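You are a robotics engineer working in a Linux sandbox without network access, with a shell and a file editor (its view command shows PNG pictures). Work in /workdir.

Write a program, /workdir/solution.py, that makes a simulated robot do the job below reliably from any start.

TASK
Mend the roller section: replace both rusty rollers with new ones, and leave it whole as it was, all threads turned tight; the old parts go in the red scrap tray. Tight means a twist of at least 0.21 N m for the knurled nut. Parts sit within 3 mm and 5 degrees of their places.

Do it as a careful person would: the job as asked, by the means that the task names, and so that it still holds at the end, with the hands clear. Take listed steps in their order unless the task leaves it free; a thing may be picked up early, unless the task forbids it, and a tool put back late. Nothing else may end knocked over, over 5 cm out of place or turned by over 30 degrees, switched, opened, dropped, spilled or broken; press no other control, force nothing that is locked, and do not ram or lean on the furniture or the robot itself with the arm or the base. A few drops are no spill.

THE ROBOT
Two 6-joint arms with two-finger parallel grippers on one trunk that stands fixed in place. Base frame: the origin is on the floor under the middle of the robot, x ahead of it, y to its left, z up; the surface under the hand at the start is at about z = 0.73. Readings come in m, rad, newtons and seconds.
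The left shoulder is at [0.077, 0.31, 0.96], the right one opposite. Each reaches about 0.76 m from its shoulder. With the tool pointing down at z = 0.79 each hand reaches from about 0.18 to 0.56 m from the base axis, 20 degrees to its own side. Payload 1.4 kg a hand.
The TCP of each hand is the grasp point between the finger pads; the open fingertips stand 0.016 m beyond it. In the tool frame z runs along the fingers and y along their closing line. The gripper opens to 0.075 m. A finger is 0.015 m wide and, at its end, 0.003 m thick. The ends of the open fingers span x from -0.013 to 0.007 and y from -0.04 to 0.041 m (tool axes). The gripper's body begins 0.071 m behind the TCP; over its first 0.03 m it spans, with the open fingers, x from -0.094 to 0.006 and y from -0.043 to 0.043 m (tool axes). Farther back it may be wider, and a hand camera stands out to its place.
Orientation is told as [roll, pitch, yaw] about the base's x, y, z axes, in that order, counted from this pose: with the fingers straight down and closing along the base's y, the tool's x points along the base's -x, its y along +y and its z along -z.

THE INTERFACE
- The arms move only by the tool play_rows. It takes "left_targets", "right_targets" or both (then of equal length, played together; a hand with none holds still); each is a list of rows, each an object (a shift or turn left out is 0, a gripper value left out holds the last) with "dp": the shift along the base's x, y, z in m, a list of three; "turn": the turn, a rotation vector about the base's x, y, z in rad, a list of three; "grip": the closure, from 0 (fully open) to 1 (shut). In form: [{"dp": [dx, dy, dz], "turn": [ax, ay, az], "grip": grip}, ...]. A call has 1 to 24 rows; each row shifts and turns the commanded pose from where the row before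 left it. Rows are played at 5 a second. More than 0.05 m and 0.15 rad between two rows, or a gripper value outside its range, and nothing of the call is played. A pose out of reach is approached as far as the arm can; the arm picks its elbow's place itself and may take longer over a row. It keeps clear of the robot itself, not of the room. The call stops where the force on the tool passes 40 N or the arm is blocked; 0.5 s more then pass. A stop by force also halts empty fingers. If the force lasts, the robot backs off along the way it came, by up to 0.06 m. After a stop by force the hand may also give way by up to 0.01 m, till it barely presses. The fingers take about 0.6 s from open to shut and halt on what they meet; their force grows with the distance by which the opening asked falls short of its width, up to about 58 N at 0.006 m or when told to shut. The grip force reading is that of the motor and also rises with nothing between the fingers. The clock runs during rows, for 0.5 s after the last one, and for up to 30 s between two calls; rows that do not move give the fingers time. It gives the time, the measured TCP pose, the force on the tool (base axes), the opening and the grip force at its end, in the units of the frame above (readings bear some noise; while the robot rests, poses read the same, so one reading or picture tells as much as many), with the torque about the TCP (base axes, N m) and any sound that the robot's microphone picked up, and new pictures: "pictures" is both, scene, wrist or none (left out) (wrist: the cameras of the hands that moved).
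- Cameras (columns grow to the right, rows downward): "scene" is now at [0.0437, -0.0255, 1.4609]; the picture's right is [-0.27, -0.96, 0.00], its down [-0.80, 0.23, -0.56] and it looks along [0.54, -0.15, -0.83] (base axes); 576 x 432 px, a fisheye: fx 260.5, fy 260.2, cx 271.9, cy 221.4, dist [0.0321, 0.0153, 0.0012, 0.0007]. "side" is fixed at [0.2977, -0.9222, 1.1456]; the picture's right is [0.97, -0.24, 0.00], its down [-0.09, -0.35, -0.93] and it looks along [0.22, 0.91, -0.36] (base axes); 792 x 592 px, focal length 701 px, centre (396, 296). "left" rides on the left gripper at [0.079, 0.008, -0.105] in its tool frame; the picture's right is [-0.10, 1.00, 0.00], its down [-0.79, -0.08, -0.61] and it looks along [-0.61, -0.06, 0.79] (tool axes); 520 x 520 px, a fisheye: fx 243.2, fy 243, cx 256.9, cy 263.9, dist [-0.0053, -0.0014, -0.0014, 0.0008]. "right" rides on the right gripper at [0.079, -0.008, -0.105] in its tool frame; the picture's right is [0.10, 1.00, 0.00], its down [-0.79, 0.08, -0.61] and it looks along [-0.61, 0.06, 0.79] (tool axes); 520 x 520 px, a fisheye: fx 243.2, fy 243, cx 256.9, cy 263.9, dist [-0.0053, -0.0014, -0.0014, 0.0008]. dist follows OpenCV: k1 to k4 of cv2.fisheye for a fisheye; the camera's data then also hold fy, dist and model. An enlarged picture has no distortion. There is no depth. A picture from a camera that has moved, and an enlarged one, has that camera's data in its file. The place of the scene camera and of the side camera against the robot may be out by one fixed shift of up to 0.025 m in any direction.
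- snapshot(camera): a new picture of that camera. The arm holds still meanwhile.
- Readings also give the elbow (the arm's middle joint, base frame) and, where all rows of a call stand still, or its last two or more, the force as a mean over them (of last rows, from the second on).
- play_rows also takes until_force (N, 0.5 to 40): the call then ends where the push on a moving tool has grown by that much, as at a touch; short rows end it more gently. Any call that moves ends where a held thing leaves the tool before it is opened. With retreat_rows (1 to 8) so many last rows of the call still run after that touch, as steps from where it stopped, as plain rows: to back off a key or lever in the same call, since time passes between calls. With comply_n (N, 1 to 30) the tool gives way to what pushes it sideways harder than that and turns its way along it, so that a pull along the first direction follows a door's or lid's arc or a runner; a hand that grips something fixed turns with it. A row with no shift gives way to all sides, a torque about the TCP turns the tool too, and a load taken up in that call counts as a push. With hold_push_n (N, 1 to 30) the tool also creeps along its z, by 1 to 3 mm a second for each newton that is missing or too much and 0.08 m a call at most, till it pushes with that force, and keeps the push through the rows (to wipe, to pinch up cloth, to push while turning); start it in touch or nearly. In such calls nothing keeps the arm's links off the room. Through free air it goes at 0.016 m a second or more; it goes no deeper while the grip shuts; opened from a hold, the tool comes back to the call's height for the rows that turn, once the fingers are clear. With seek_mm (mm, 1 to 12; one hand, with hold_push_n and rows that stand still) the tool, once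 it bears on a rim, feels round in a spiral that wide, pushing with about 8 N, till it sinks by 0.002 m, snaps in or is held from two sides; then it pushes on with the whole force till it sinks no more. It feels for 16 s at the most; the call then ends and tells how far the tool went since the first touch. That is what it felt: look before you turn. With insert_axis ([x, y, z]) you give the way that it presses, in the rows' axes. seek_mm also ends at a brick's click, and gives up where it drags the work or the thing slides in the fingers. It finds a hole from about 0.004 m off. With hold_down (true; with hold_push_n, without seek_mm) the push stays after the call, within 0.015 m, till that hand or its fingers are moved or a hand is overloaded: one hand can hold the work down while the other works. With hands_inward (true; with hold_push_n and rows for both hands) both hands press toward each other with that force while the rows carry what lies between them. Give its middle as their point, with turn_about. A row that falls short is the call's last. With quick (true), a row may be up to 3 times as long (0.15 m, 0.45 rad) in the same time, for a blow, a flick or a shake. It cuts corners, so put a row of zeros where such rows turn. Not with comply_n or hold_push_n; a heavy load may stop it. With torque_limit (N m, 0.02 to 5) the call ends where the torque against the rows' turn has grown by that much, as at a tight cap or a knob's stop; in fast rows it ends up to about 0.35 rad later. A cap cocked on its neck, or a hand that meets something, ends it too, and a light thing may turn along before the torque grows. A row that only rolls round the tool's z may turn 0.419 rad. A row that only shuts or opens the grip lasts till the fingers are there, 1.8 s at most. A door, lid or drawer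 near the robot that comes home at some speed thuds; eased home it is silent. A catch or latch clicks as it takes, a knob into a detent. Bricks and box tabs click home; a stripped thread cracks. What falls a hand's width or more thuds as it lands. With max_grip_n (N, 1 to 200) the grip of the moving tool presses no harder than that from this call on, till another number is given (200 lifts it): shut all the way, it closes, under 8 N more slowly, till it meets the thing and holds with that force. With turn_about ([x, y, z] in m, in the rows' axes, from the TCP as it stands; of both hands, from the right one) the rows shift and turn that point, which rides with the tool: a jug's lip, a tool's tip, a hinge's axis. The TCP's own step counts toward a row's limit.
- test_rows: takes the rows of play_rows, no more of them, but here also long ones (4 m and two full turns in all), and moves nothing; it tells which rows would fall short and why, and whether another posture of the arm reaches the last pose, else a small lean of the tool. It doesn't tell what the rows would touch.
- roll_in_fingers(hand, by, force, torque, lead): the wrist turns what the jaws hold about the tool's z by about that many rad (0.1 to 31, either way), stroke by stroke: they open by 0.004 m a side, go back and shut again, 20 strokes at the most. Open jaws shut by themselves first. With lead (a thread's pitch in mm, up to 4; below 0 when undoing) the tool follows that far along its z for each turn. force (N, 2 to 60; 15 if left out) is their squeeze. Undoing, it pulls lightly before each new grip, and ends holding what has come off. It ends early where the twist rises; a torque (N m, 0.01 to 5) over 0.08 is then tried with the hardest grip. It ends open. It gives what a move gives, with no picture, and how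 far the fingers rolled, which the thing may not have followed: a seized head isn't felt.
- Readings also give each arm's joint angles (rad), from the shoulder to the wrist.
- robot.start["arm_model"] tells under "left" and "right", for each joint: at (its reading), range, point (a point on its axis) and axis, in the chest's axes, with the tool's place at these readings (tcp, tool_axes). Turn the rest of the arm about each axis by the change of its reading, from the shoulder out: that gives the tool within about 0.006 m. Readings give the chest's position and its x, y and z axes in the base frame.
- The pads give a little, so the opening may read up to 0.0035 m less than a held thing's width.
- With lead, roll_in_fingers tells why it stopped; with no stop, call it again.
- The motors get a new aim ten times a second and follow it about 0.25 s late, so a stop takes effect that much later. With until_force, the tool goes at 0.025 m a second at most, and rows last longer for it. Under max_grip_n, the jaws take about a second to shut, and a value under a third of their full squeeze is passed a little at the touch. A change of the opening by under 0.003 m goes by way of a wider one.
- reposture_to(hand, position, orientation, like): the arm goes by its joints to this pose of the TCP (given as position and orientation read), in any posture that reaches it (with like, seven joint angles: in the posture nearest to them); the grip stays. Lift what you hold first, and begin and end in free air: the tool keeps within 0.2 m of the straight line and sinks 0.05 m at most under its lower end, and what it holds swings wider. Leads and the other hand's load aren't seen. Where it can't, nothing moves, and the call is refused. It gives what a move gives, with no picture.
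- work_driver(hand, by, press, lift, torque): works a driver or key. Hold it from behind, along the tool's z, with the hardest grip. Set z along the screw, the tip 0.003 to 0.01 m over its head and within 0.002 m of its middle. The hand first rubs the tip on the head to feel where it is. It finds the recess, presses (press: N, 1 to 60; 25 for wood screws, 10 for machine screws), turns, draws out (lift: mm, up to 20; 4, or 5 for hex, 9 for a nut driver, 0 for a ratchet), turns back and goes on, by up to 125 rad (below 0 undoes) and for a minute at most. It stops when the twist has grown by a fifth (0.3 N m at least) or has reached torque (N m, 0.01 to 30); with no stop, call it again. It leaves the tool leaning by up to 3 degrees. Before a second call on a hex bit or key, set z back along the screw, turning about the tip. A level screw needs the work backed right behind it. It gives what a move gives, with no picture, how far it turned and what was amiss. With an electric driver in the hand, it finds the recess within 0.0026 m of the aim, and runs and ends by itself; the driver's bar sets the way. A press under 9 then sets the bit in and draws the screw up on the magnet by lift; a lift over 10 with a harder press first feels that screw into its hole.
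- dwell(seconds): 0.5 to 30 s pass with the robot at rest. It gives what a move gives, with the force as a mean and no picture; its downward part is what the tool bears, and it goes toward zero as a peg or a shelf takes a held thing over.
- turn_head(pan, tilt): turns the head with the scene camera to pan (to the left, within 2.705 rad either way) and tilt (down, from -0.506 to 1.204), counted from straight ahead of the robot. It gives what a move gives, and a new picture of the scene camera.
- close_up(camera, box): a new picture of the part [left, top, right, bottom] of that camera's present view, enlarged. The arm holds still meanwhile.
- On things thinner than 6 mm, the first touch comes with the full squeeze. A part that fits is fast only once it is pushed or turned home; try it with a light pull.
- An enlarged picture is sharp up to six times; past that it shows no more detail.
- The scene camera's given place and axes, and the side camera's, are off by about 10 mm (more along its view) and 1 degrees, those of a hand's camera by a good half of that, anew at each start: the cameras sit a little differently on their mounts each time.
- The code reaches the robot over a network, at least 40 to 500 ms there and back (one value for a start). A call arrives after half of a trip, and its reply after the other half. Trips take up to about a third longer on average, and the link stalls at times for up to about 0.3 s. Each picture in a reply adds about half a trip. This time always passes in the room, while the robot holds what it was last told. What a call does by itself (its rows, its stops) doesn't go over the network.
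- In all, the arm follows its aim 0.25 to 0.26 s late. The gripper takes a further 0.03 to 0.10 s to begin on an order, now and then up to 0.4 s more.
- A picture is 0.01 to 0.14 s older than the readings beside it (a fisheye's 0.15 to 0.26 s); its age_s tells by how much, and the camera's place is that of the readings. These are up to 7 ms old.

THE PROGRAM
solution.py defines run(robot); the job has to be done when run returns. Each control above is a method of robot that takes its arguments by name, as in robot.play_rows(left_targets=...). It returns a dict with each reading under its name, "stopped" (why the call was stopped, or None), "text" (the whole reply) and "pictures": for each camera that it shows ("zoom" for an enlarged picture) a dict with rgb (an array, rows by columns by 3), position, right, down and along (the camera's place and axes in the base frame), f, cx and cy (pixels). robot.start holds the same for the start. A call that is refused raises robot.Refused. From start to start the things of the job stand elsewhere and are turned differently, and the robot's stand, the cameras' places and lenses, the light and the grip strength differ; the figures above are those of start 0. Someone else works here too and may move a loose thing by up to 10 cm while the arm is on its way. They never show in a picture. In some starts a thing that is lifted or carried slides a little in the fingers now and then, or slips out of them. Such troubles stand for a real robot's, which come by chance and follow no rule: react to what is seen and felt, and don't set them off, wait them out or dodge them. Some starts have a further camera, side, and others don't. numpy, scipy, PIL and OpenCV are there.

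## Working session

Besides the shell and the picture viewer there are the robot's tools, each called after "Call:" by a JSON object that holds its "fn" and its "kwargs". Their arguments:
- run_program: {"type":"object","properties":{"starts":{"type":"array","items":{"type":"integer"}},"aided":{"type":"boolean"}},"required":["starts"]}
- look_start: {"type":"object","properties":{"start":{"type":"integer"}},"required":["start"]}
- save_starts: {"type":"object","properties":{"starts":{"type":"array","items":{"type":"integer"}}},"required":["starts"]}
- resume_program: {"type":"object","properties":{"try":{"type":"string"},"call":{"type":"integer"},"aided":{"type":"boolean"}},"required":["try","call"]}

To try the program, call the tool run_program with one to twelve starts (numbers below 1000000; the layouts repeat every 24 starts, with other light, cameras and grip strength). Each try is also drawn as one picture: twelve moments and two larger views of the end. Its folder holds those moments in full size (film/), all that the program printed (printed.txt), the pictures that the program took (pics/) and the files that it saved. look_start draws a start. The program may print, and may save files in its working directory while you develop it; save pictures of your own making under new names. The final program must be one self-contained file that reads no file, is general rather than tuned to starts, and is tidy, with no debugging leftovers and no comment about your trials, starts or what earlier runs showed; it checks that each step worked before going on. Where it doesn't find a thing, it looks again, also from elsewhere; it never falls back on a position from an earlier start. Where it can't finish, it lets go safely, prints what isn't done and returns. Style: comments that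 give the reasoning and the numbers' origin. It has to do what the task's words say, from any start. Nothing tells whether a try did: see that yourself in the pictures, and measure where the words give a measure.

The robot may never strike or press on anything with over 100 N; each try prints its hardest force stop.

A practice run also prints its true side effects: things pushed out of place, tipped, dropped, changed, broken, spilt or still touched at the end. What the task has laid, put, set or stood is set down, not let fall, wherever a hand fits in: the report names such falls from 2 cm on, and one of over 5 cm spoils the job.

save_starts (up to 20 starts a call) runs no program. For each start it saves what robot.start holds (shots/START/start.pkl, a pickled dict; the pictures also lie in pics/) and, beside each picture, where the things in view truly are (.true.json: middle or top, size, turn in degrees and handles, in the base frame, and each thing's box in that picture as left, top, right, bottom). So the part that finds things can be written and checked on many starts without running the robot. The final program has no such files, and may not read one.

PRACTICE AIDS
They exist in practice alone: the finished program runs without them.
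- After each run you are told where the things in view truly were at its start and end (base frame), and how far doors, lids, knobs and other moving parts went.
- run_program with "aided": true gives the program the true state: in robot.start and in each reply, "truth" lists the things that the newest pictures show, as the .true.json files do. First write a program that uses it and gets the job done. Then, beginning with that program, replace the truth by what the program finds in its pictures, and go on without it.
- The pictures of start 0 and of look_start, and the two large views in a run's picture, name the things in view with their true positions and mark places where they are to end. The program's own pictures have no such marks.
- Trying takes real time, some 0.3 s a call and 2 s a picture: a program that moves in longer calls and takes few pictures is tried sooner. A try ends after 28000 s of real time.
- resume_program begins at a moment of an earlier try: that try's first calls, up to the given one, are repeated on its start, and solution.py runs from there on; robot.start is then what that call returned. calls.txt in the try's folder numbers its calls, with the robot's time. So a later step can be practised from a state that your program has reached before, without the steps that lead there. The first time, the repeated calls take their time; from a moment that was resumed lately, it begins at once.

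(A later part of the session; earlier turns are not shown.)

```bash
cd /workdir; cat src/p40_arm.py src/p50_plan.py
```

```text
class Calibration:
    """Where a hand and its camera truly are, given the motors' angles: a Kalman filter over the joints' offsets,
    their sag under gravity and their slack, the camera's seat on its mount, the arm's place against the work,
    and a small rest that holds only near the last posture seen."""

    OFFSET, SAG, SLACK, MOUNT, BASE, REST = (slice(6 * i, 6 * i + 6) for i in range(6))
    REST_SIZE = np.r_[[0.0004] * 3, [0.0015] * 3]

    def __init__(self, chain, mount):
        self.chain, self.mount = chain, mount
        self.x = np.zeros(36)
        self.x[self.SLACK] = (0.0025, 0.0005, 0.0005, 0.001, 0.002, 0.0015)
        # Doubts in m and rad, sized so that the hand may be some millimetres and degrees off, as it is said to be.
        self.P = np.diag(np.r_[0.02, 0.02, 0.02, 0.03, 0.03, 0.03,
                               0, 0.002, 0.002, 0.008, 0.008, 0,
                               0.001, 0.0005, 0.0005, 0.001, 0.001, 0.001,
                               0.007, 0.005, 0.007, 0.006, 0.006, 0.008,
                               0.013, 0.013, 0.002, 0.003, 0.003, 0.013, self.REST_SIZE] ** 2)
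        self.seen_at = chain.at
        self.load = 0.0

    def gravity(self, q):
        """Rough joint torques (N m) from the weights of the links and the load; only their run matters."""
        T, J, points = self.chain.forward(q)
        places = np.array([points[0], points[1:3].mean(0), points[2:4].mean(0), points[4], points[5],
                           apply(T, (-0.044, 0, -0.1))])
        weights = np.array([0, 14, 10, 4.5, 4, 7])[:, None]
        moment = np.cumsum((weights * places)[::-1], 0)[::-1] - np.cumsum(weights[::-1], 0)[::-1] * points
        return (np.cross(moment, -Z) * J[3:].T).sum(1) - self.load * J[2]

    def fading(self, q):
        return np.exp(-np.linalg.norm(q - self.seen_at) / 0.8)

    def joint_error(self, q, side):
        return self.x[self.OFFSET] + self.x[self.SAG] * self.gravity(q) - self.x[self.SLACK] * side

    def base(self):
        return moved(np.eye(4), self.x[self.BASE], self.chain.base)

    def tool(self, q, side=0):
        """`side` tells for each joint which way (-1 to 1) its motor has taken up the slack."""
        T = self.base() @ self.chain.forward(q + self.joint_error(q, side))[0]
        return moved(T, self.x[self.REST] * self.fading(q))

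    def postures(self, poses):
        """Motor angles for many true poses at once, good to some mrad."""
        return self.chain.backward(inv(self.base()) @ poses) - self.joint_error(self.seen_at, 0)

    def angles(self, T):
        """The motor angles, with the slack centred, that put the tool at the true pose T."""
        asked = T
        for _ in range(2):
            asked = T @ inv(self.tool(self.postures(asked[None])[0])) @ asked
        return self.postures(asked[None])[0]

    def camera_seat(self):
        return moved(self.mount, self.x[self.MOUNT])

    def slopes(self, q, side):
        """How the camera's twist about its own centre depends on the filter's state."""
        T = self.tool(q, side)
        eye = apply(T, self.camera_seat()[:3, 3])

        def carried(pivot):
            A = np.eye(6)
            A[:3, 3:] = np.cross(np.eye(3), eye - pivot).T
            return A

        J = carried(T[:3, 3]) @ self.chain.forward(q)[1]
        return np.hstack([J, J * self.gravity(q), -J * side, np.kron(np.eye(2), T[:3, :3]),
                          carried(self.chain.base), carried(T[:3, 3])])

    def arrive(self, q):
        keep = np.ones(36)
        keep[self.REST] = self.fading(q)
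        self.x, self.P = self.x * keep, self.P * np.outer(keep, keep)
        self.P[self.REST, self.REST] += np.diag(self.REST_SIZE ** 2) * (1.05 - keep[-1] ** 2)
        self.seen_at = q

    def doubt(self, q, side):
        H = self.slopes(q, side)
        return H @ self.P @ H.T

    def update(self, H, error, noise):
        gain = self.P @ H.T @ np.linalg.inv(H @ self.P @ H.T + noise)
        self.x = self.x + gain @ error
        self.P = self.P - gain @ H @ self.P
        self.P = (self.P + self.P.T) / 2


class Setback(Exception):
    """A step went wrong in a way that a new try may mend."""


def miss(A, B, span):
    """How far apart two poses put points that lie up to `span` from their origin."""
    twist = between(A, B)
    return np.hypot(np.linalg.norm(twist[:3]), span * np.linalg.norm(twist[3:]))


class Arm:
    """One arm, moved in true poses. Each joint follows its aim only once that leads by a dead band, and its link
    follows the motor only once the slack is taken up; both are added to the aim in the direction of travel."""

    # For each joint: a step too small to count as travel (rad), how much later than the big joints it follows (s),
    # and its stiffness (N m per rad), taken from the lag under a known load.
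    STILL = np.array([0.001, 0.002, 0.002, 0.003, 0.003, 0.003])
    LATE = np.array([0, 0, 0, 0.12, 0.12, 0.12])
    STIFFNESS = np.array([80, 80, 80, 10, 10, 10])

    def __init__(self, robot, name):
        self.robot, self.name = robot, name
        start = robot.start
        self.chain = Chain(start["arm_model"][name], pose(start["chest position"], np.transpose(start["chest axes"])))
        self.q, self.side = self.chain.at, np.zeros(6)
        self.read(start)
        self.cal = Calibration(self.chain, inv(self.chain.forward(self.q)[0]) @ View(start["pictures"][name]).T)
        self.aim, self.aim_known = self.q, True
        # Dead bands in rad, toward smaller and toward larger angles; they are refined as the arm moves.
        self.lead = np.array([-1, 1])[:, None] * np.array([0.0055, 0.02, 0.012, 0.014, 0.014, 0.015])
        self.held, self.grasp = None, None

    def read(self, reply):
        self.reply = reply
        axes = Rotation.from_euler("xyz", reply[self.name + "_orientation"]).as_matrix() @ DOWN
        self.note(pose(reply[self.name + "_position"], axes), np.array(reply[self.name + "_joint angles"])[self.chain.used])
        self.width = reply[self.name + "_grip_width"]

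    def note(self, T, angles):
        """Takes in a reading. The pose has more digits than the angles, so it is used to refine them."""
        near, J, _ = self.chain.forward(angles)
        JW = J.T * np.array([1, 1, 1, 0.04, 0.04, 0.04])
        q = angles + np.linalg.solve(JW @ J + 0.001 * np.eye(6), JW @ between(near, T))
        self.side = np.clip(self.side + (q - self.q) / 0.003, -1, 1)
        self.q = q

    @property
    def tool(self):
        return self.cal.tool(self.q, self.side)

    def body(self):
        return Body(hand_solids(self.width), self.tool)

    def carry(self, thing):
        """From now on this thing, or none, moves with the hand."""
        self.held = thing
        self.grasp = None if thing is None else inv(self.tool) @ thing.T
        self.cal.load = 0.0 if thing is None else thing.kind.grip.weight

    def play(self, aims, widths=None, quick=False, **options):
        """Sends joint aims, one for each row, as steps of the tool's pose."""
        rows, T = [], self.chain.forward(self.aim)[0]
        longest = np.array([0.049, 0.148]) * (3 if quick else 1)
        for i, aim in enumerate(aims):
            T, before = self.chain.forward(aim)[0], T
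            step = between(before, T).reshape(2, 3)
            parts = 1 + int((np.linalg.norm(step, axis=1) / longest).max())
            row = {"dp": (step[0] / parts).tolist(), "turn": (step[1] / parts).tolist()}
            rows += [row if widths is None else {**row, "grip": float(1 - widths[i] / FULL_OPENING)}] * parts
        self.aim = aims[-1]
        for first in range(0, len(rows), 24):
            self.read(self.robot.play_rows(**{self.name + "_targets": rows[first:first + 24]}, quick=quick, **options))
            if self.held:
                self.held.T = self.tool @ self.grasp
            if self.reply["stopped"] or any("out of reach" in key for key in self.reply):
                # The rows were cut short somewhere; the next move in free air shows where the aim was left.
                self.aim, self.aim_known = self.q, False
                raise Setback(self.reply["stopped"] or f"the {self.name} arm fell short")

    def sag(self, q, push=0.0):
        """What the aims need to bear the load, less a downward push (N) that the tool is to give."""
        return (self.cal.load - push) * self.chain.forward(q)[1][2] / self.STIFFNESS

    def aims_along(self, postures, push=0.0):
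        """Aims that drag the links through these postures, and the way (-1, 0 or 1) that each joint went last."""
        slack = np.abs(self.cal.x[Calibration.SLACK])
        middle, half = self.lead.mean(0), (self.lead[1] - self.lead[0]) / 2 + slack
        aims, way = [], np.zeros(6)
        mark = before = self.q - slack * self.side
        for q in postures:
            moving = np.abs(q - mark) > self.STILL
            way, mark = np.where(moving, np.sign(q - mark), way), np.where(moving, q, mark)
            aim = q + self.sag(q, push) + middle + way * half + self.LATE * (q - before) / 0.2
            aims.append(np.clip(aim, *self.chain.limits))
            before = q
        return aims, way

    def follow(self, postures, rest=3, width=None, free=True, push=0.0, **options):
        """Runs through postures, one for each row, and rests for some rows. In free air, how far the joints that
        moved to the last then trail their aims corrects their dead bands."""
        start = self.q
        aims, way = self.aims_along(postures + postures[-1:] * rest, push)
        self.play(aims, None if width is None else [width] * len(aims), **options)
        if free and rest > 2:
            off = self.aim - self.q - self.sag(self.q) - np.where(way > 0, self.lead[1], self.lead[0])
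            slid = (np.abs(postures[-1] - ([start] + postures)[-4:][0]) > 0.008) & (way != 0)
            if self.aim_known:
                self.lead[(way > 0).astype(int), np.arange(6)] += 0.7 * slid * np.clip(off, -0.012, 0.012)
            else:
                self.aim, self.aim_known = self.aim - off * slid, slid.all()

    def line(self, A, B, speed):
        """Postures on the straight way from pose A to pose B, one for each row of 0.2 s."""
        twist = between(A, B)
        count = 1 + int(max(np.linalg.norm(twist[:3]) / (0.2 * speed), np.linalg.norm(twist[3:]) / 0.1))
        return [self.cal.angles(moved(A, twist * (i + 1) / count)) for i in range(count)]

    def glide(self, T, speed, **options):
        self.follow(self.line(self.tool, T, speed), **options)

    def run_up(self, q):
        """A short way down to posture q on which every joint moves enough to slide evenly instead of jumping."""
        J = self.chain.forward(q)[1]
        back = np.linalg.solve(J.T @ J + 1e-4 * np.eye(6), J.T @ np.r_[0, 0, 0.008, 0, 0, 0])
        back[[0, 4, 5]] = 1e-6 * np.array([1, -np.sign(J[:3, 0] @ J[:3, 4]), 1])
        back = np.sign(back) * np.clip(np.abs(back), (0.009, 0.02, 0.02, 0.02, 0.02, 0.02), 0.05)
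        return [q + share * back for share in (1, 1, 1, 2 / 3, 1 / 3, 0)]

    def settle(self, T, within, span, tries=3):
        """Comes down to T again and again until the tool is there."""
        for _ in range(tries):
            if miss(self.tool, T, span) < within:
                break
            self.follow(self.run_up(self.cal.angles(T)))

    def set_width(self, width, **options):
        """Moves the fingers while the aim is drawn back to where the arm is, so that nothing springs or presses."""
        self.follow([self.q - np.abs(self.cal.x[Calibration.SLACK]) * self.side], 2, width, free=False, **options)

    def look(self):
        """A picture from this hand, placed where the camera is believed to be."""
        view = View(self.robot.snapshot(camera=self.name)["pictures"][self.name])
        self.note(view.T @ inv(self.cal.mount), self.q)
        self.place(view)
        return view

    def place(self, view):
        view.T = self.tool @ self.cal.camera_seat()
        if self.held:
            self.held.T = self.tool @ self.grasp

    def learn_mount(self, view):
        """The fingers show where the camera sits against them; False if they were not found."""
        view.T = self.cal.camera_seat()
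        tips = np.array([0, 0, 0.005])
        motion, share, _ = fit(view, [Body(hand_solids(self.width), np.eye(4))], [], view.T[:3, 3], spread(0.006, 0.3))
        if share > 0.6:
            H = np.zeros((3, 36))
            H[:, Calibration.MOUNT] = np.hstack([np.eye(3), np.cross(np.eye(3), tips - view.T[:3, 3]).T])
            self.cal.update(H, apply(inv(motion), tips) - tips, np.diag([0.0005, 0.0003, 0.0005]) ** 2)
        self.place(view)
        return share > 0.6

    def learn_pose(self, view, exact, rough, others):
        """Corrects the calibration by the edges of bodies whose places are known; False if they were not found.
        The `rough` ones, which have some play, only help to find the `exact` ones."""
        cal, eye = self.cal, view.T[:3, 3]
        cal.arrive(self.q)
        loose = 4 * cal.doubt(self.q, self.side) + spread(0.0015, 0.4) ** 2
        root, others = np.linalg.cholesky(loose), [self.body(), *others]
        first = fit(view, exact + rough, others, eye, root)[0]
        motion, share, information = fit(view, exact, rough + others, eye, root, between(view.T, first @ view.T))
        if share < 0.45:
            return False
        noise = np.linalg.inv(information + np.linalg.inv(loose)) + spread(0.0001, 0.03) ** 2
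        cal.update(cal.slopes(self.q, self.side), between(view.T, inv(motion) @ view.T), noise)
        self.place(view)
        return True


# The empty hand comes and goes along its own axis over this length, from where its camera sees the thing well.
BACK = pose((0, 0, -0.05))


def raised(T, height):
    return pose(height * Z) @ T


def reach_cost(arm, *ways):
    """How near the joints come to their ends in any of these like arrays of tool poses; infinite if too near."""
    room = np.min([arm.chain.room(arm.cal.postures(way.reshape(-1, 4, 4))) for way in ways], 0)
    # The margin leaves room for the dead bands and for a change of the calibration.
    return np.where(room.min(1) > 0.05, 3 * np.exp(-room / 0.15).sum(1), np.inf).reshape(ways[0].shape[:-2])


def crowding(width, obstacles, *ways):
    """How near the hand comes to the obstacles in any of these like arrays of tool poses."""
    gap = np.min([clearance(way.reshape(-1, 4, 4), hand_balls(width), obstacles) for way in ways], 0)
    return np.where(gap > 0.001, (0.003 / np.maximum(gap, 0.001)) ** 2, np.inf).reshape(ways[0].shape[:-2])


def strain(arm, poses, grip, obstacles, cost=0.0, batch=900):
    """Adds to `cost` how awkward each tool pose is, with the ways into it and out of it. In each row of poses the
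    most promising are tried against the obstacles, a batch at a time, only until one of them is clear."""
    slant = np.arccos(np.clip(-poses[..., 2, 2], -1, 1))
    cost = cost + slant ** 2 + reach_cost(arm, poses, raised(poses, grip.lift), poses @ BACK)
    rank = np.argsort(np.argsort(cost, -1), -1) // batch
    total = np.full(cost.shape, np.inf)
    for turn in range(8):
        tried = np.isfinite(cost) & (rank == turn) & np.isinf(total.min(-1, keepdims=True))
        some = poses[tried]
        total[tried] = cost[tried] + crowding(grip.opening, obstacles, some, raised(some, grip.lift), some @ BACK)
    return total


def best_holds(arm, grip, here, costs, there, obstacles):
    """For each pose `there`, the cost of the best hold that serves it and one of the poses `here`, which have
    their own `costs`, and the tool's pose at the latter."""
    here, costs = variants(grip, here, costs)
    poses = here @ grip.holds[:, None]
    travel = 0.1 * np.abs(arm.cal.postures(poses.reshape(-1, 4, 4)) - arm.q).sum(1).reshape(poses.shape[:2])
    cost = strain(arm, poses, grip, obstacles, grip.costs[:, None] + costs + travel, 14)
    poses, cost = poses[np.arange(len(poses)), cost.argmin(1)], cost.min(1)
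    kept = np.argsort(cost)[:max(8, 100000 // (len(there) * len(grip.alike)))]
    far = (there[:, None, None] @ grip.alike[:, None] @ grip.holds[kept]).reshape(len(there), -1, 4, 4)
    total = strain(arm, far, grip, obstacles, np.tile(cost[kept], len(grip.alike)), max(4, 1500 // len(there)))
    return total.min(1), poses[kept[total.argmin(1) % len(kept)]]


def variants(grip, poses, costs):
    """All the poses that come to the same as these, with their costs."""
    return (poses[:, None] @ grip.alike).reshape(-1, 4, 4), np.repeat(costs, len(grip.alike))


def misfit(part):
    """How far a part is from its home, as a share of the 3 mm and 5 degrees allowed."""
    axis = 2 if part.kind is NUT else 0
    angle = np.arcsin(min(1, np.linalg.norm(np.cross(part.T[:3, axis], part.home[:3, axis]))))
    return max(np.linalg.norm(part.T[:3, 3] - part.home[:3, 3]) / 0.003, np.degrees(angle) / 5)


def apart(T, thing):
    """How far a thing's middle or its ends are from where the pose T would put them, either way round."""
    skew = np.linalg.norm(np.cross(T[:3, 0], thing.T[:3, 0])) * (thing.kind is not NUT)
    return np.linalg.norm(T[:3, 3] - thing.T[:3, 3]) + skew * thing.high[0]


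def spots(thing, mat, obstacles, step, turn):
    """Poses in which a thing can lie on the free mat, `step` m and `turn` degrees apart, with a cost for each."""
    grip = thing.kind.grip
    every = max(1, round(step / mat.cell))
    places = mat.points[::every, ::every][mat.space[::every, ::every] > 0.02] + thing.kind.rest * Z
    turns = np.radians(np.arange(-90, 90, turn)) if grip.span > 0.05 else [0.0]
    poses = np.concatenate([np.tile(turned(Z * (heading(thing.T[:3, 0]) + a)), (len(places), 1, 1)) for a in turns])
    poses[:, :3, 3] = np.tile(places, (len(turns), 1))
    centres = poses[:, None, :3, 3] + poses[:, None, :3, 0] * grip.balls[:, :1]
    room = (mat.room(centres) - grip.balls[:, 3]).min(1)
    poses, room = poses[room > 0.01], room[room > 0.01]
    room = np.minimum(room, clearance(poses, grip.balls, [b for b in obstacles if b is not ROOM], 0.06))
    poses, room = poses[room > 0.01], room[room > 0.01]
    return poses, (0.025 / room) ** 2


def tray_places(arms, tray, obstacles, first):
    """Poses for a roller on the tray's floor. For the `first`, the cost is that of the best place it leaves."""
    grip = ROLLER_GRIP
    poses = np.array([tray.T @ pose((x, y, 0.0235), rot(Z * yaw)) for x in (-0.013, 0, 0.013)
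                      for y in np.linspace(-0.04, 0.04, 7) for yaw in (-0.15, 0, 0.15)])
    poses = poses[clearance(raised(poses, 0.004), grip.balls, obstacles) > 0.003]
    costs = 0.01 / clearance(raised(poses, 0.015), grip.balls, obstacles)
    if first:
        tools = (poses[:, None, None] @ grip.alike[:, None] @ grip.holds).reshape(len(poses), -1, 4, 4)
        cost = np.min([strain(arm, tools, grip, obstacles, np.tile(grip.costs, len(grip.alike)), 25) for arm in arms], 0)
        place, _ = able = np.nonzero(np.isfinite(cost))
        for i, T in enumerate(poses):
            there = [Thing(OLD_ROLLER, T)]
            apart = (clearance(poses, grip.balls, there) > 0.008)[place]
            left = cost[able][apart] + crowding(grip.opening + 0.004, there, tools[able][apart])
            costs[i] += min(left.min(initial=np.inf), 30)
    return poses, costs - costs.min(initial=np.inf)


def turning(arm, centre, obstacles):
    """The best way for this arm to turn a nut on its stud: a merit, the hold, and the run of headings (rad)."""
    headings = heading(centre - arm.chain.base) + np.radians(np.arange(-150, 151, 5))
    nuts = np.array([pose(centre, rot(Z * a)) for a in headings])
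    best = -np.inf, None, None
    for grasp, cost in zip(NUT_GRIP.holds, NUT_GRIP.costs):
        ways = nuts @ grasp, raised(nuts @ grasp, 0.024)
        good = reach_cost(arm, *ways) + crowding(NUT_GRIP.opening, obstacles, *ways) < 3.5
        edges = np.flatnonzero(np.diff(np.r_[0, good, 0])).reshape(-1, 2)
        for first, last in edges:
            merit = min(last - first - 1, 36) / 8 - cost
            if last - first > 8 and merit > best[0]:
                best = merit, grasp, (headings[first], headings[last - 1])
    return best


def vantage(arm, point, swing, obstacles):
    """A tool pose from which the hand's camera looks at a point, turned by `swing` against the line from the
    shoulder; the nearest that is easy to reach."""
    toward = heading(point - arm.chain.base)
    poses, costs = [], []
    for back in np.arange(0, 0.5, 0.04):
        for height in (0.15, 0.19, 0.23):
            for lean in (0.0, 0.35):
                for share in (1.0, 0.5):
                    place = point * (1, 1, 0) - back * rot(Z * toward) @ X + (TABLE_Z + height) * Z
                    poses.append(pose(place, tool_axes(toward + share * swing, lean)))
                    # The camera looks 37 degrees ahead of the fingers; the best view lies just beyond them.
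                    seen = unit(apply(inv(poses[-1] @ arm.cal.mount), point))
                    costs.append(6 * back + 8 * height + 2 * (1 - share) + 3 * np.sum((seen[:2] - (0, -0.1)) ** 2))
    poses = np.array(poses)
    cost = costs + reach_cost(arm, poses) + 100 * crowding(FULL_OPENING, obstacles, poses)
    return poses[cost.argmin()] if np.isfinite(cost.min()) else None


def lifted(arm, q, rise):
    """A posture with the tool higher up; an outstretched arm can only rise if it also draws back."""
    T = arm.cal.tool(q)
    out = (T[:3, 3] - arm.chain.base) * (1, 1, 0)
    T[:3, 3] += rise * Z - unit(out) * np.clip(np.linalg.norm(out) - 0.38, 0, rise)
    return np.clip(arm.cal.postures(T[None])[0], *(arm.chain.limits + [[0.06], [-0.06]]))


def route(arm, goal, width, obstacles):
    """Postures, one for each row, that take the arm and its load to a posture: straight by its joints if that
    keeps clear of the obstacles, else over them."""
    balls = hand_balls(width)
    if arm.held:
        load = arm.held.kind.grip.balls
        balls = np.vstack([balls, np.column_stack([apply(arm.grasp, load[:, :3]), load[:, 3]])])

    # Someone may have put a loose thing anywhere on the table, so ways stay above the tallest of them.
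    obstacles = obstacles and [*obstacles, Body(ROOM.solids[:1], pose(0.03 * Z))]
    best = -np.inf, None
    for rise in (0, 0.025, 0.05, 0.08, 0.12, 0.17):
        corners = [arm.q, lifted(arm, arm.q, rise), lifted(arm, goal, rise), goal] if rise else [arm.q, goal]
        postures = []
        for a, b in zip(corners, corners[1:]):
            # These steps keep the tool under about 0.2 m and 0.6 rad a second.
            count = 1 + int(np.max(np.abs(b - a) / (0.07, 0.07, 0.09, 0.11, 0.11, 0.12)))
            postures += [a + (b - a) * (i + 1) / count for i in range(count)]
        poses = np.array([arm.tool] + [arm.cal.tool(q) for q in postures])
        gaps = clearance(poses, balls, obstacles)
        ends = [0.7 * gaps[i] + 0.3 * np.linalg.norm(poses[:, :3, 3] - poses[i, :3, 3], axis=1) for i in (0, -1)]
        spare = np.min((gaps - np.minimum(np.minimum(*ends), 0.022))[1:-1], initial=1)
        if spare > best[0]:
            best = spare, postures
        if spare >= 0:
            break
    return best[1]
```

```bash
cd /workdir; cat src/p55_nut.py src/p58_bench.py
```

```text
# The studs are M8 with the standard pitch; a nut is free once it has risen by 7.5 mm.
THREAD_PITCH = 0.00125
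THREAD_TURNS = 6
# The twist grows by about 0.9 N m for each radian past the seat. The joints' friction adds up to 0.15 N m to its
# reading, so this reading leaves a good margin over the 0.21 N m asked for.
TIGHT_READING = 0.45


class Wrench:
    """Turns a nut about its stud, stroke by stroke, within a window of headings."""

    def __init__(self, arm, nut, grasp, window):
        self.arm, self.nut, self.grasp = arm, nut, grasp
        self.first, self.last = window
        self.middle = np.mean(window)
        self.turns = (nut.T[2, 3] - nut.home[2, 3]) / THREAD_PITCH

    def nut_at(self, angle, turns):
        return pose(self.nut.home[:3, 3] + np.clip(turns, 0, THREAD_TURNS) * THREAD_PITCH * Z, rot(Z * angle))

    @property
    def angle(self):
        return self.middle + wrap(heading((self.arm.tool @ inv(self.grasp))[:3, 0]) - self.middle)

    def arc(self, end, pitched, step, sink=0.0):
        """Postures from here to a heading, which follow the thread if `pitched`. A leaning hand swings the whole
        arm, so it takes smaller steps."""
        start = self.angle
        step /= 1 + 2 * np.arccos(-self.grasp[2, 2])
        poses = np.array([self.nut_at(a, self.turns + pitched * (a - start) / (2 * np.pi)) @ self.grasp
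                          for a in np.linspace(start, end, 2 + int(abs(end - start) / step))])
        poses[1:, 2, 3] -= sink
        return [self.arm.cal.angles(T) for T in poses]

    def swing(self, end):
        """Opens the fingers and takes them around the knob to a heading."""
        postures = self.arc(end, False, 0.36)
        self.arm.follow(postures[:1] * 2 + postures, 1, NUT_GRIP.opening, free=False, quick=True)

    def stroke(self, end, step=0.36, sink=0.0, **options):
        """Grips the knob and turns it to a heading; False if the twist ended that early."""
        start, postures = self.angle, self.arc(end, True, step, sink)
        wait = 3 if self.arm.width > NUT_GRIP.size + 0.003 else 0
        try:
            self.arm.follow(postures[:1] * wait + postures[1:], 2, 0.0, free=False, quick=True, **options)
        except Setback:
            if "torque" not in (self.arm.reply["stopped"] or ""):
                raise
        finally:
            self.turns += (self.angle - start) / (2 * np.pi)
            self.nut.T = self.nut_at(0, self.turns)
        if not NUT_GRIP.fits(self.arm.width):
            raise Setback("the fingers lost the nut")
        return not self.arm.reply["stopped"]

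    def comes_off(self):
        """A light pull: the soft arm gives about 15 N if the nut stays. If it comes, the hand now carries it."""
        arm, before = self.arm, self.arm.tool
        arm.glide(raised(before, 0.02), 0.04, free=False)
        if arm.tool[2, 3] - before[2, 3] < 0.009:
            arm.glide(before, 0.05, free=False, rest=1)
            return False
        self.nut.T, self.nut.seated = arm.tool @ inv(self.grasp), False
        arm.carry(self.nut)
        return True

    def undo(self):
        """Unscrews the nut. Near the thread's end the fingers open only after a pull has shown that it holds."""
        while self.turns < 2 * THREAD_TURNS:
            self.swing(self.first)
            self.stroke(self.last)
            if self.turns > THREAD_TURNS - 0.5 and self.comes_off():
                return
        raise Setback("the nut does not come off")

    def catch(self):
        """Turns a nut that rests on its stud, pressing a little, until the thread holds it."""
        self.turns = THREAD_TURNS
        while self.stroke(self.first, sink=0.004, torque_limit=0.3) and self.turns > THREAD_TURNS - 1.4:
            self.swing(self.last)
        if self.comes_off():
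            raise Setback("the nut did not catch the thread")

    def do_up(self):
        """Runs the nut down, slowly near its seat since a stop takes effect late, and tightens it in small steps."""
        while self.turns > -THREAD_TURNS / 2:
            self.swing(self.last)
            if not self.stroke(self.first, 0.36 if self.turns > 1.3 else 0.18, torque_limit=0.2):
                self.swing(self.last)
                for _ in range(7):
                    self.stroke(self.angle - 0.12)
                    if self.arm.reply[self.arm.name + "_torque"][2] > TIGHT_READING:
                        return
        raise Setback("the nut does not get tight")


class GiveUp(Exception):
    """A step can't be done."""


class Bench:
    """What is known of the things on the table, and the looking that keeps it true."""

    # The square of the table that the arms can reach.
    MIDDLE, HALF = np.array([0.45, 0.08]), 0.7

    def __init__(self, robot):
        self.robot = robot
        self.arms = [Arm(robot, name) for name in ("right", "left")]
        self.out = list(self.arms)
        self.fixtures, self.things, self.spares, self.reserved = [ROOM], [], [], {}
        self.frame, self.mat = None, None
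        self.scene_fix = np.eye(4)
        self.setbacks = 0

    def bodies(self, *without):
        return [b for b in self.fixtures + [t for t in self.things if not t.lost] if b not in without]

    def all_of(self, kind):
        return [t for t in self.things if t.kind is kind]

    def varied(self, choices):
        """The choices in an order that changes with each setback, so that a new try looks from elsewhere."""
        return np.roll(choices, -self.setbacks)

    def travel(self, arm, q, width=None):
        arm.follow(route(arm, q, max(arm.width, width or 0), self.bodies(arm.held)), width=width)

    def stow(self, arm):
        """Swings an arm out to its own side, where it is clear of the other one and of the scene camera's view."""
        if arm in self.out:
            yaw = np.sign(arm.chain.base[1]) * np.radians(75)
            place = arm.chain.base + rot(Z * yaw) @ (0.33, 0, 0.08)
            self.travel(arm, arm.cal.angles(pose(place, tool_axes(yaw, 0.26))))
            self.out.remove(arm)

    def go(self, arm, T, width=None):
        """Takes a tool to a pose over the table; only one arm is there at a time."""
        for other in self.arms:
            if other is not arm:
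                self.stow(other)
        self.out = [arm]
        self.travel(arm, arm.cal.angles(T), width)

    def enlarged(self, whole, points):
        pixels = whole.project(points)
        corners = np.clip([pixels.min(0), pixels.max(0)], 0, np.array(whole.rgb.shape[1::-1]) - 1).astype(int)
        view = View(self.robot.close_up(camera="scene", box=corners.ravel().tolist())["pictures"]["zoom"])
        view.T = self.scene_fix @ view.T
        return view

    def scene(self):
        """The whole table from the head, and enlarged views of its right, middle and left."""
        for arm in self.arms:
            self.stow(arm)
        whole = View(self.robot.turn_head(pan=float(self.varied((0.1, -0.1, 0.3))[0]), tilt=1.0)["pictures"]["scene"])
        whole.T = self.scene_fix @ whole.T
        return [whole] + [self.enlarged(whole, [(x, y, TABLE_Z) for x in (0.15, 0.45, 0.8) for y in ys])
                          for ys in ((-0.65, -0.15), (-0.25, 0.3), (0.2, 0.8))]

    def find_section(self, views):
        """Finds the section by its yellow bars. That it stands level on the table also corrects the scene camera."""
        score, F = TopView(views, TABLE_Z + 0.06, self.MIDDLE, self.HALF).matches(FRAME_PATTERN, HALF_TURN, 1)[0]
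        F[2, 3] = TABLE_Z
        if F[:2, 0] @ F[:2, 3] < 0:
            F = F @ turned(Z * np.pi)
        view = self.enlarged(views[0], apply(F, [(u, v, 0.03) for u in (-0.16, 0.16) for v in (-0.22, 0.22)]))
        fixed = [Body(frame_solids(), F)] + [Thing(BAR, F @ seat, True) for seat in BAR_SEATS]
        motion, share, _ = fit(view, fixed, [], F[:3, 3], spread((0.012, 0.012, 0.015), (1, 1, 2)))
        F = motion @ F
        rust = [colour_share(view, Thing(OLD_ROLLER, F @ seat), []) for seat in ROLLER_SEATS]
        if score < 0.35 or share < 0.4 or sorted(rust)[2] < 0.3:
            raise Setback("the roller section was not found")
        parts = [Thing(OLD_ROLLER if r >= sorted(rust)[2] else NEW_ROLLER, F @ seat, True)
                 for r, seat in zip(rust, ROLLER_SEATS)]
        parts += [Thing(kind, F @ seat, True) for kind, seats in ((BAR, BAR_SEATS), (NUT, NUT_SEATS)) for seat in seats]
        frame = Body(frame_solids(), F)
        motion = fit(view, [frame, *parts], [], F[:3, 3], spread(0.005, 1), np.zeros(6))[0]
        F = motion @ F
        level = moved(np.eye(4), np.r_[0, 0, 0, np.cross(F[:3, 2], Z)], view.T[:3, 3])
        level = raised(level, TABLE_Z - apply(level, F[:3, 3])[2])
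        for body in (frame, *parts):
            body.home = body.T = level @ motion @ body.T
        for each in views:
            each.T = level @ each.T
        self.scene_fix, self.frame = level @ self.scene_fix, frame
        self.fixtures, self.things = [ROOM, frame], parts

    def survey(self):
        views = self.scene()
        self.find_section(views)
        self.mat = Mat(views, self.MIDDLE, self.HALF)
        # The leaflet stands behind the section and faces the robot; it is only an obstacle.
        top = TopView(views, TABLE_Z, apply(self.frame.T, (0.18, 0, 0)), 0.4, self.bodies(ROOM))
        score, T = top.matches(LEAFLET_PATTERN, heading(self.frame.T[:3, 0]) + np.radians(np.arange(-24, 25, 3)), 1)[0]
        if score > 0.3:
            self.fixtures.append(Body(leaflet_solids(), T))
        loose = [Thing(kind, self.frame.T, lost=True) for kind in (TRAY, CRADLE, NEW_ROLLER, NEW_ROLLER)]
        self.things += loose
        self.spares = loose[2:]
        # Spares and their cradle may cover each other, so what was missed gets a second look.
        for thing in 2 * loose:
            if thing.lost:
                self.spot(thing, views, self.MIDDLE, self.HALF)
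        self.mat.survey(self.bodies(ROOM))

    def others(self, thing):
        """What may hide a thing in a picture."""
        return self.bodies(thing, ROOM) + [arm.body() for arm in self.out]

    def empty_seats(self, thing):
        """The places in the section that such a thing fits and that no other one fills."""
        seats = {NUT_GRIP: NUT_SEATS, BAR_GRIP: BAR_SEATS, ROLLER_GRIP: ROLLER_SEATS}.get(thing.kind.grip, [])
        taken = [t.T[:3, 3] for t in self.things if t.kind.grip is thing.kind.grip and t is not thing and not t.lost]
        return [T for T in (self.frame.T @ seat for seat in seats)
                if all(np.linalg.norm(place - T[:3, 3]) > 0.02 for place in taken)]

    def spot(self, thing, views, centre, half):
        """Hunts for a thing in these views; True if it was found. What it may lie in or on hides nothing."""
        beneath = [t for t in self.things if t.kind.bed and t is not thing and not t.lost]
        known = [body for body in self.others(thing) if body not in beneath]
        T = hunt(views, thing.kind, known, beneath, centre, half, self.mat)
        if T is not None:
            thing.T, thing.lost = T, False
        return T is not None

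    def spot_seated(self, thing, view):
        """Whether the view shows a part in one of its seats; a nut may stand higher on its stud."""
        for seat in self.empty_seats(thing):
            T, share = refine(view, Thing(thing.kind, raised(seat, 0.003 * (thing.kind is NUT))), self.others(thing),
                              ON_STUD if thing.kind is NUT else None)
            if share > 0.6 and np.linalg.norm(T[:2, 3] - seat[:2, 3]) < 0.004 and T[2, 3] - seat[2, 3] < 0.011:
                thing.T, thing.lost, thing.seated = T, False, thing.kind is NUT
                return True
        return False

    def look(self, arm, mount=False):
        """A picture from a hand. The frame, where it shows, corrects the arm's calibration."""
        view = arm.look()
        if mount and not arm.learn_mount(view):
            raise Setback("the fingers were not seen")
        seated = [t for t in self.things if t.seated]
        exact = [self.frame] + [t for t in seated if t.kind is BAR]
        rough = [t for t in seated if t not in exact]
        view.placed = arm.learn_pose(view, exact, rough, self.bodies(ROOM, *exact, *rough))
        return view

    def look_at(self, point, swing, arm=None, mount=False):
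        arm = arm or self.nearest_arm(point)
        T = vantage(arm, point, swing, self.bodies())
        if T is None:
            raise Setback("there is no place to look from")
        self.go(arm, T, FULL_OPENING)
        return self.look(arm, mount)

    def calibrate(self, arm):
        """Views of the section from three sides tell the arm's errors apart, and may show what it hid before."""
        arm.cal = Calibration(arm.chain, arm.cal.mount)
        for i, swing in enumerate(self.varied((0.0, 0.9, -0.9))):
            view = self.look_at(self.frame.T[:3, 3], swing, arm, i == 0)
            if not view.placed:
                raise Setback(f"the {arm.name} hand's camera did not find the section")
            for thing in self.things:
                if thing.lost and thing.kind is not CRADLE and i > 0:
                    self.spot(thing, [view], self.frame.T[:3, 3], 0.35)

    def nearest_arm(self, point):
        return min(self.arms, key=lambda arm: np.linalg.norm(point - arm.chain.base))

    def locate(self, view, thing):
        """Brings a thing's place up to date from a hand's view; a loose one may have been moved by a hand's width."""
        T, share = refine(view, thing, self.others(thing), ON_STUD if thing.seated and thing.kind is NUT else None)
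        if share:
            thing.T = T
        elif thing.seated or not self.spot(thing, [view], thing.T[:3, 3], 0.28):
            thing.lost, thing.seated = True, False
            raise Setback(f"the {thing.kind.name} is not where it was")

    def changes(self, view, point, but):
        """Whether the view shows that one of the loose things around a point has been moved, which is noted."""
        changed = False
        for thing in self.things:
            before, others = thing.T, self.others(thing)
            if thing is but or thing.seated or thing.lost or np.linalg.norm(before[:3, 3] - point) > 0.3:
                continue
            if len(showing(view, thing, others)) > 150:
                T, share = refine(view, thing, others)
                if share > 0.6:
                    thing.T = T
                elif not self.spot(thing, [view], before[:3, 3], 0.26):
                    continue
                if apart(before, thing) > 0.008:
                    changed = True
                else:
                    thing.T = before
        return changed

    def search(self, thing):
        """Looks for a thing if it is lost: around its last place, from the head, then all over the mat."""
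        def found_near(point, swing):
            view = self.look_at(point, swing)
            return self.spot_seated(thing, view) or self.spot(thing, [view], point, 0.35)

        if not thing.lost or any(found_near(thing.T[:3, 3], swing) for swing in self.varied((0.0, 0.8, -0.8))):
            return
        if self.spot(thing, self.scene(), self.MIDDLE, self.HALF):
            return
        places = [apply(self.frame.T, (u, v, 0)) for v in (-0.4, -0.15, 0.15, 0.4) for u in (-0.15, 0.1)]
        if not any(found_near(place, 0.0) for place in places):
            raise GiveUp(f"a {thing.kind.name} could not be found")

    def check_grasp(self, arm):
        """Measures how the held thing sits in the fingers; returns the view."""
        thing, view = arm.held, self.look(arm)
        root = spread(*thing.kind.grip.slide, arm.tool)
        root[:3] += np.cross(root[3:].T, thing.T[:3, 3] - arm.tool[:3, 3]).T
        fits = []
        for scale in (1, 2.5):
            fits.append(fit(view, [thing], self.others(thing), thing.T[:3, 3], scale * root))
            if fits[-1][1] > 0.7:
                break
        motion, share, _ = max(fits, key=lambda found: found[1])
        if share < 0.4:
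            raise Setback(f"the {thing.kind.name} does not show in the fingers as it should")
        thing.T = motion @ thing.T
        arm.carry(thing)
        return view
```

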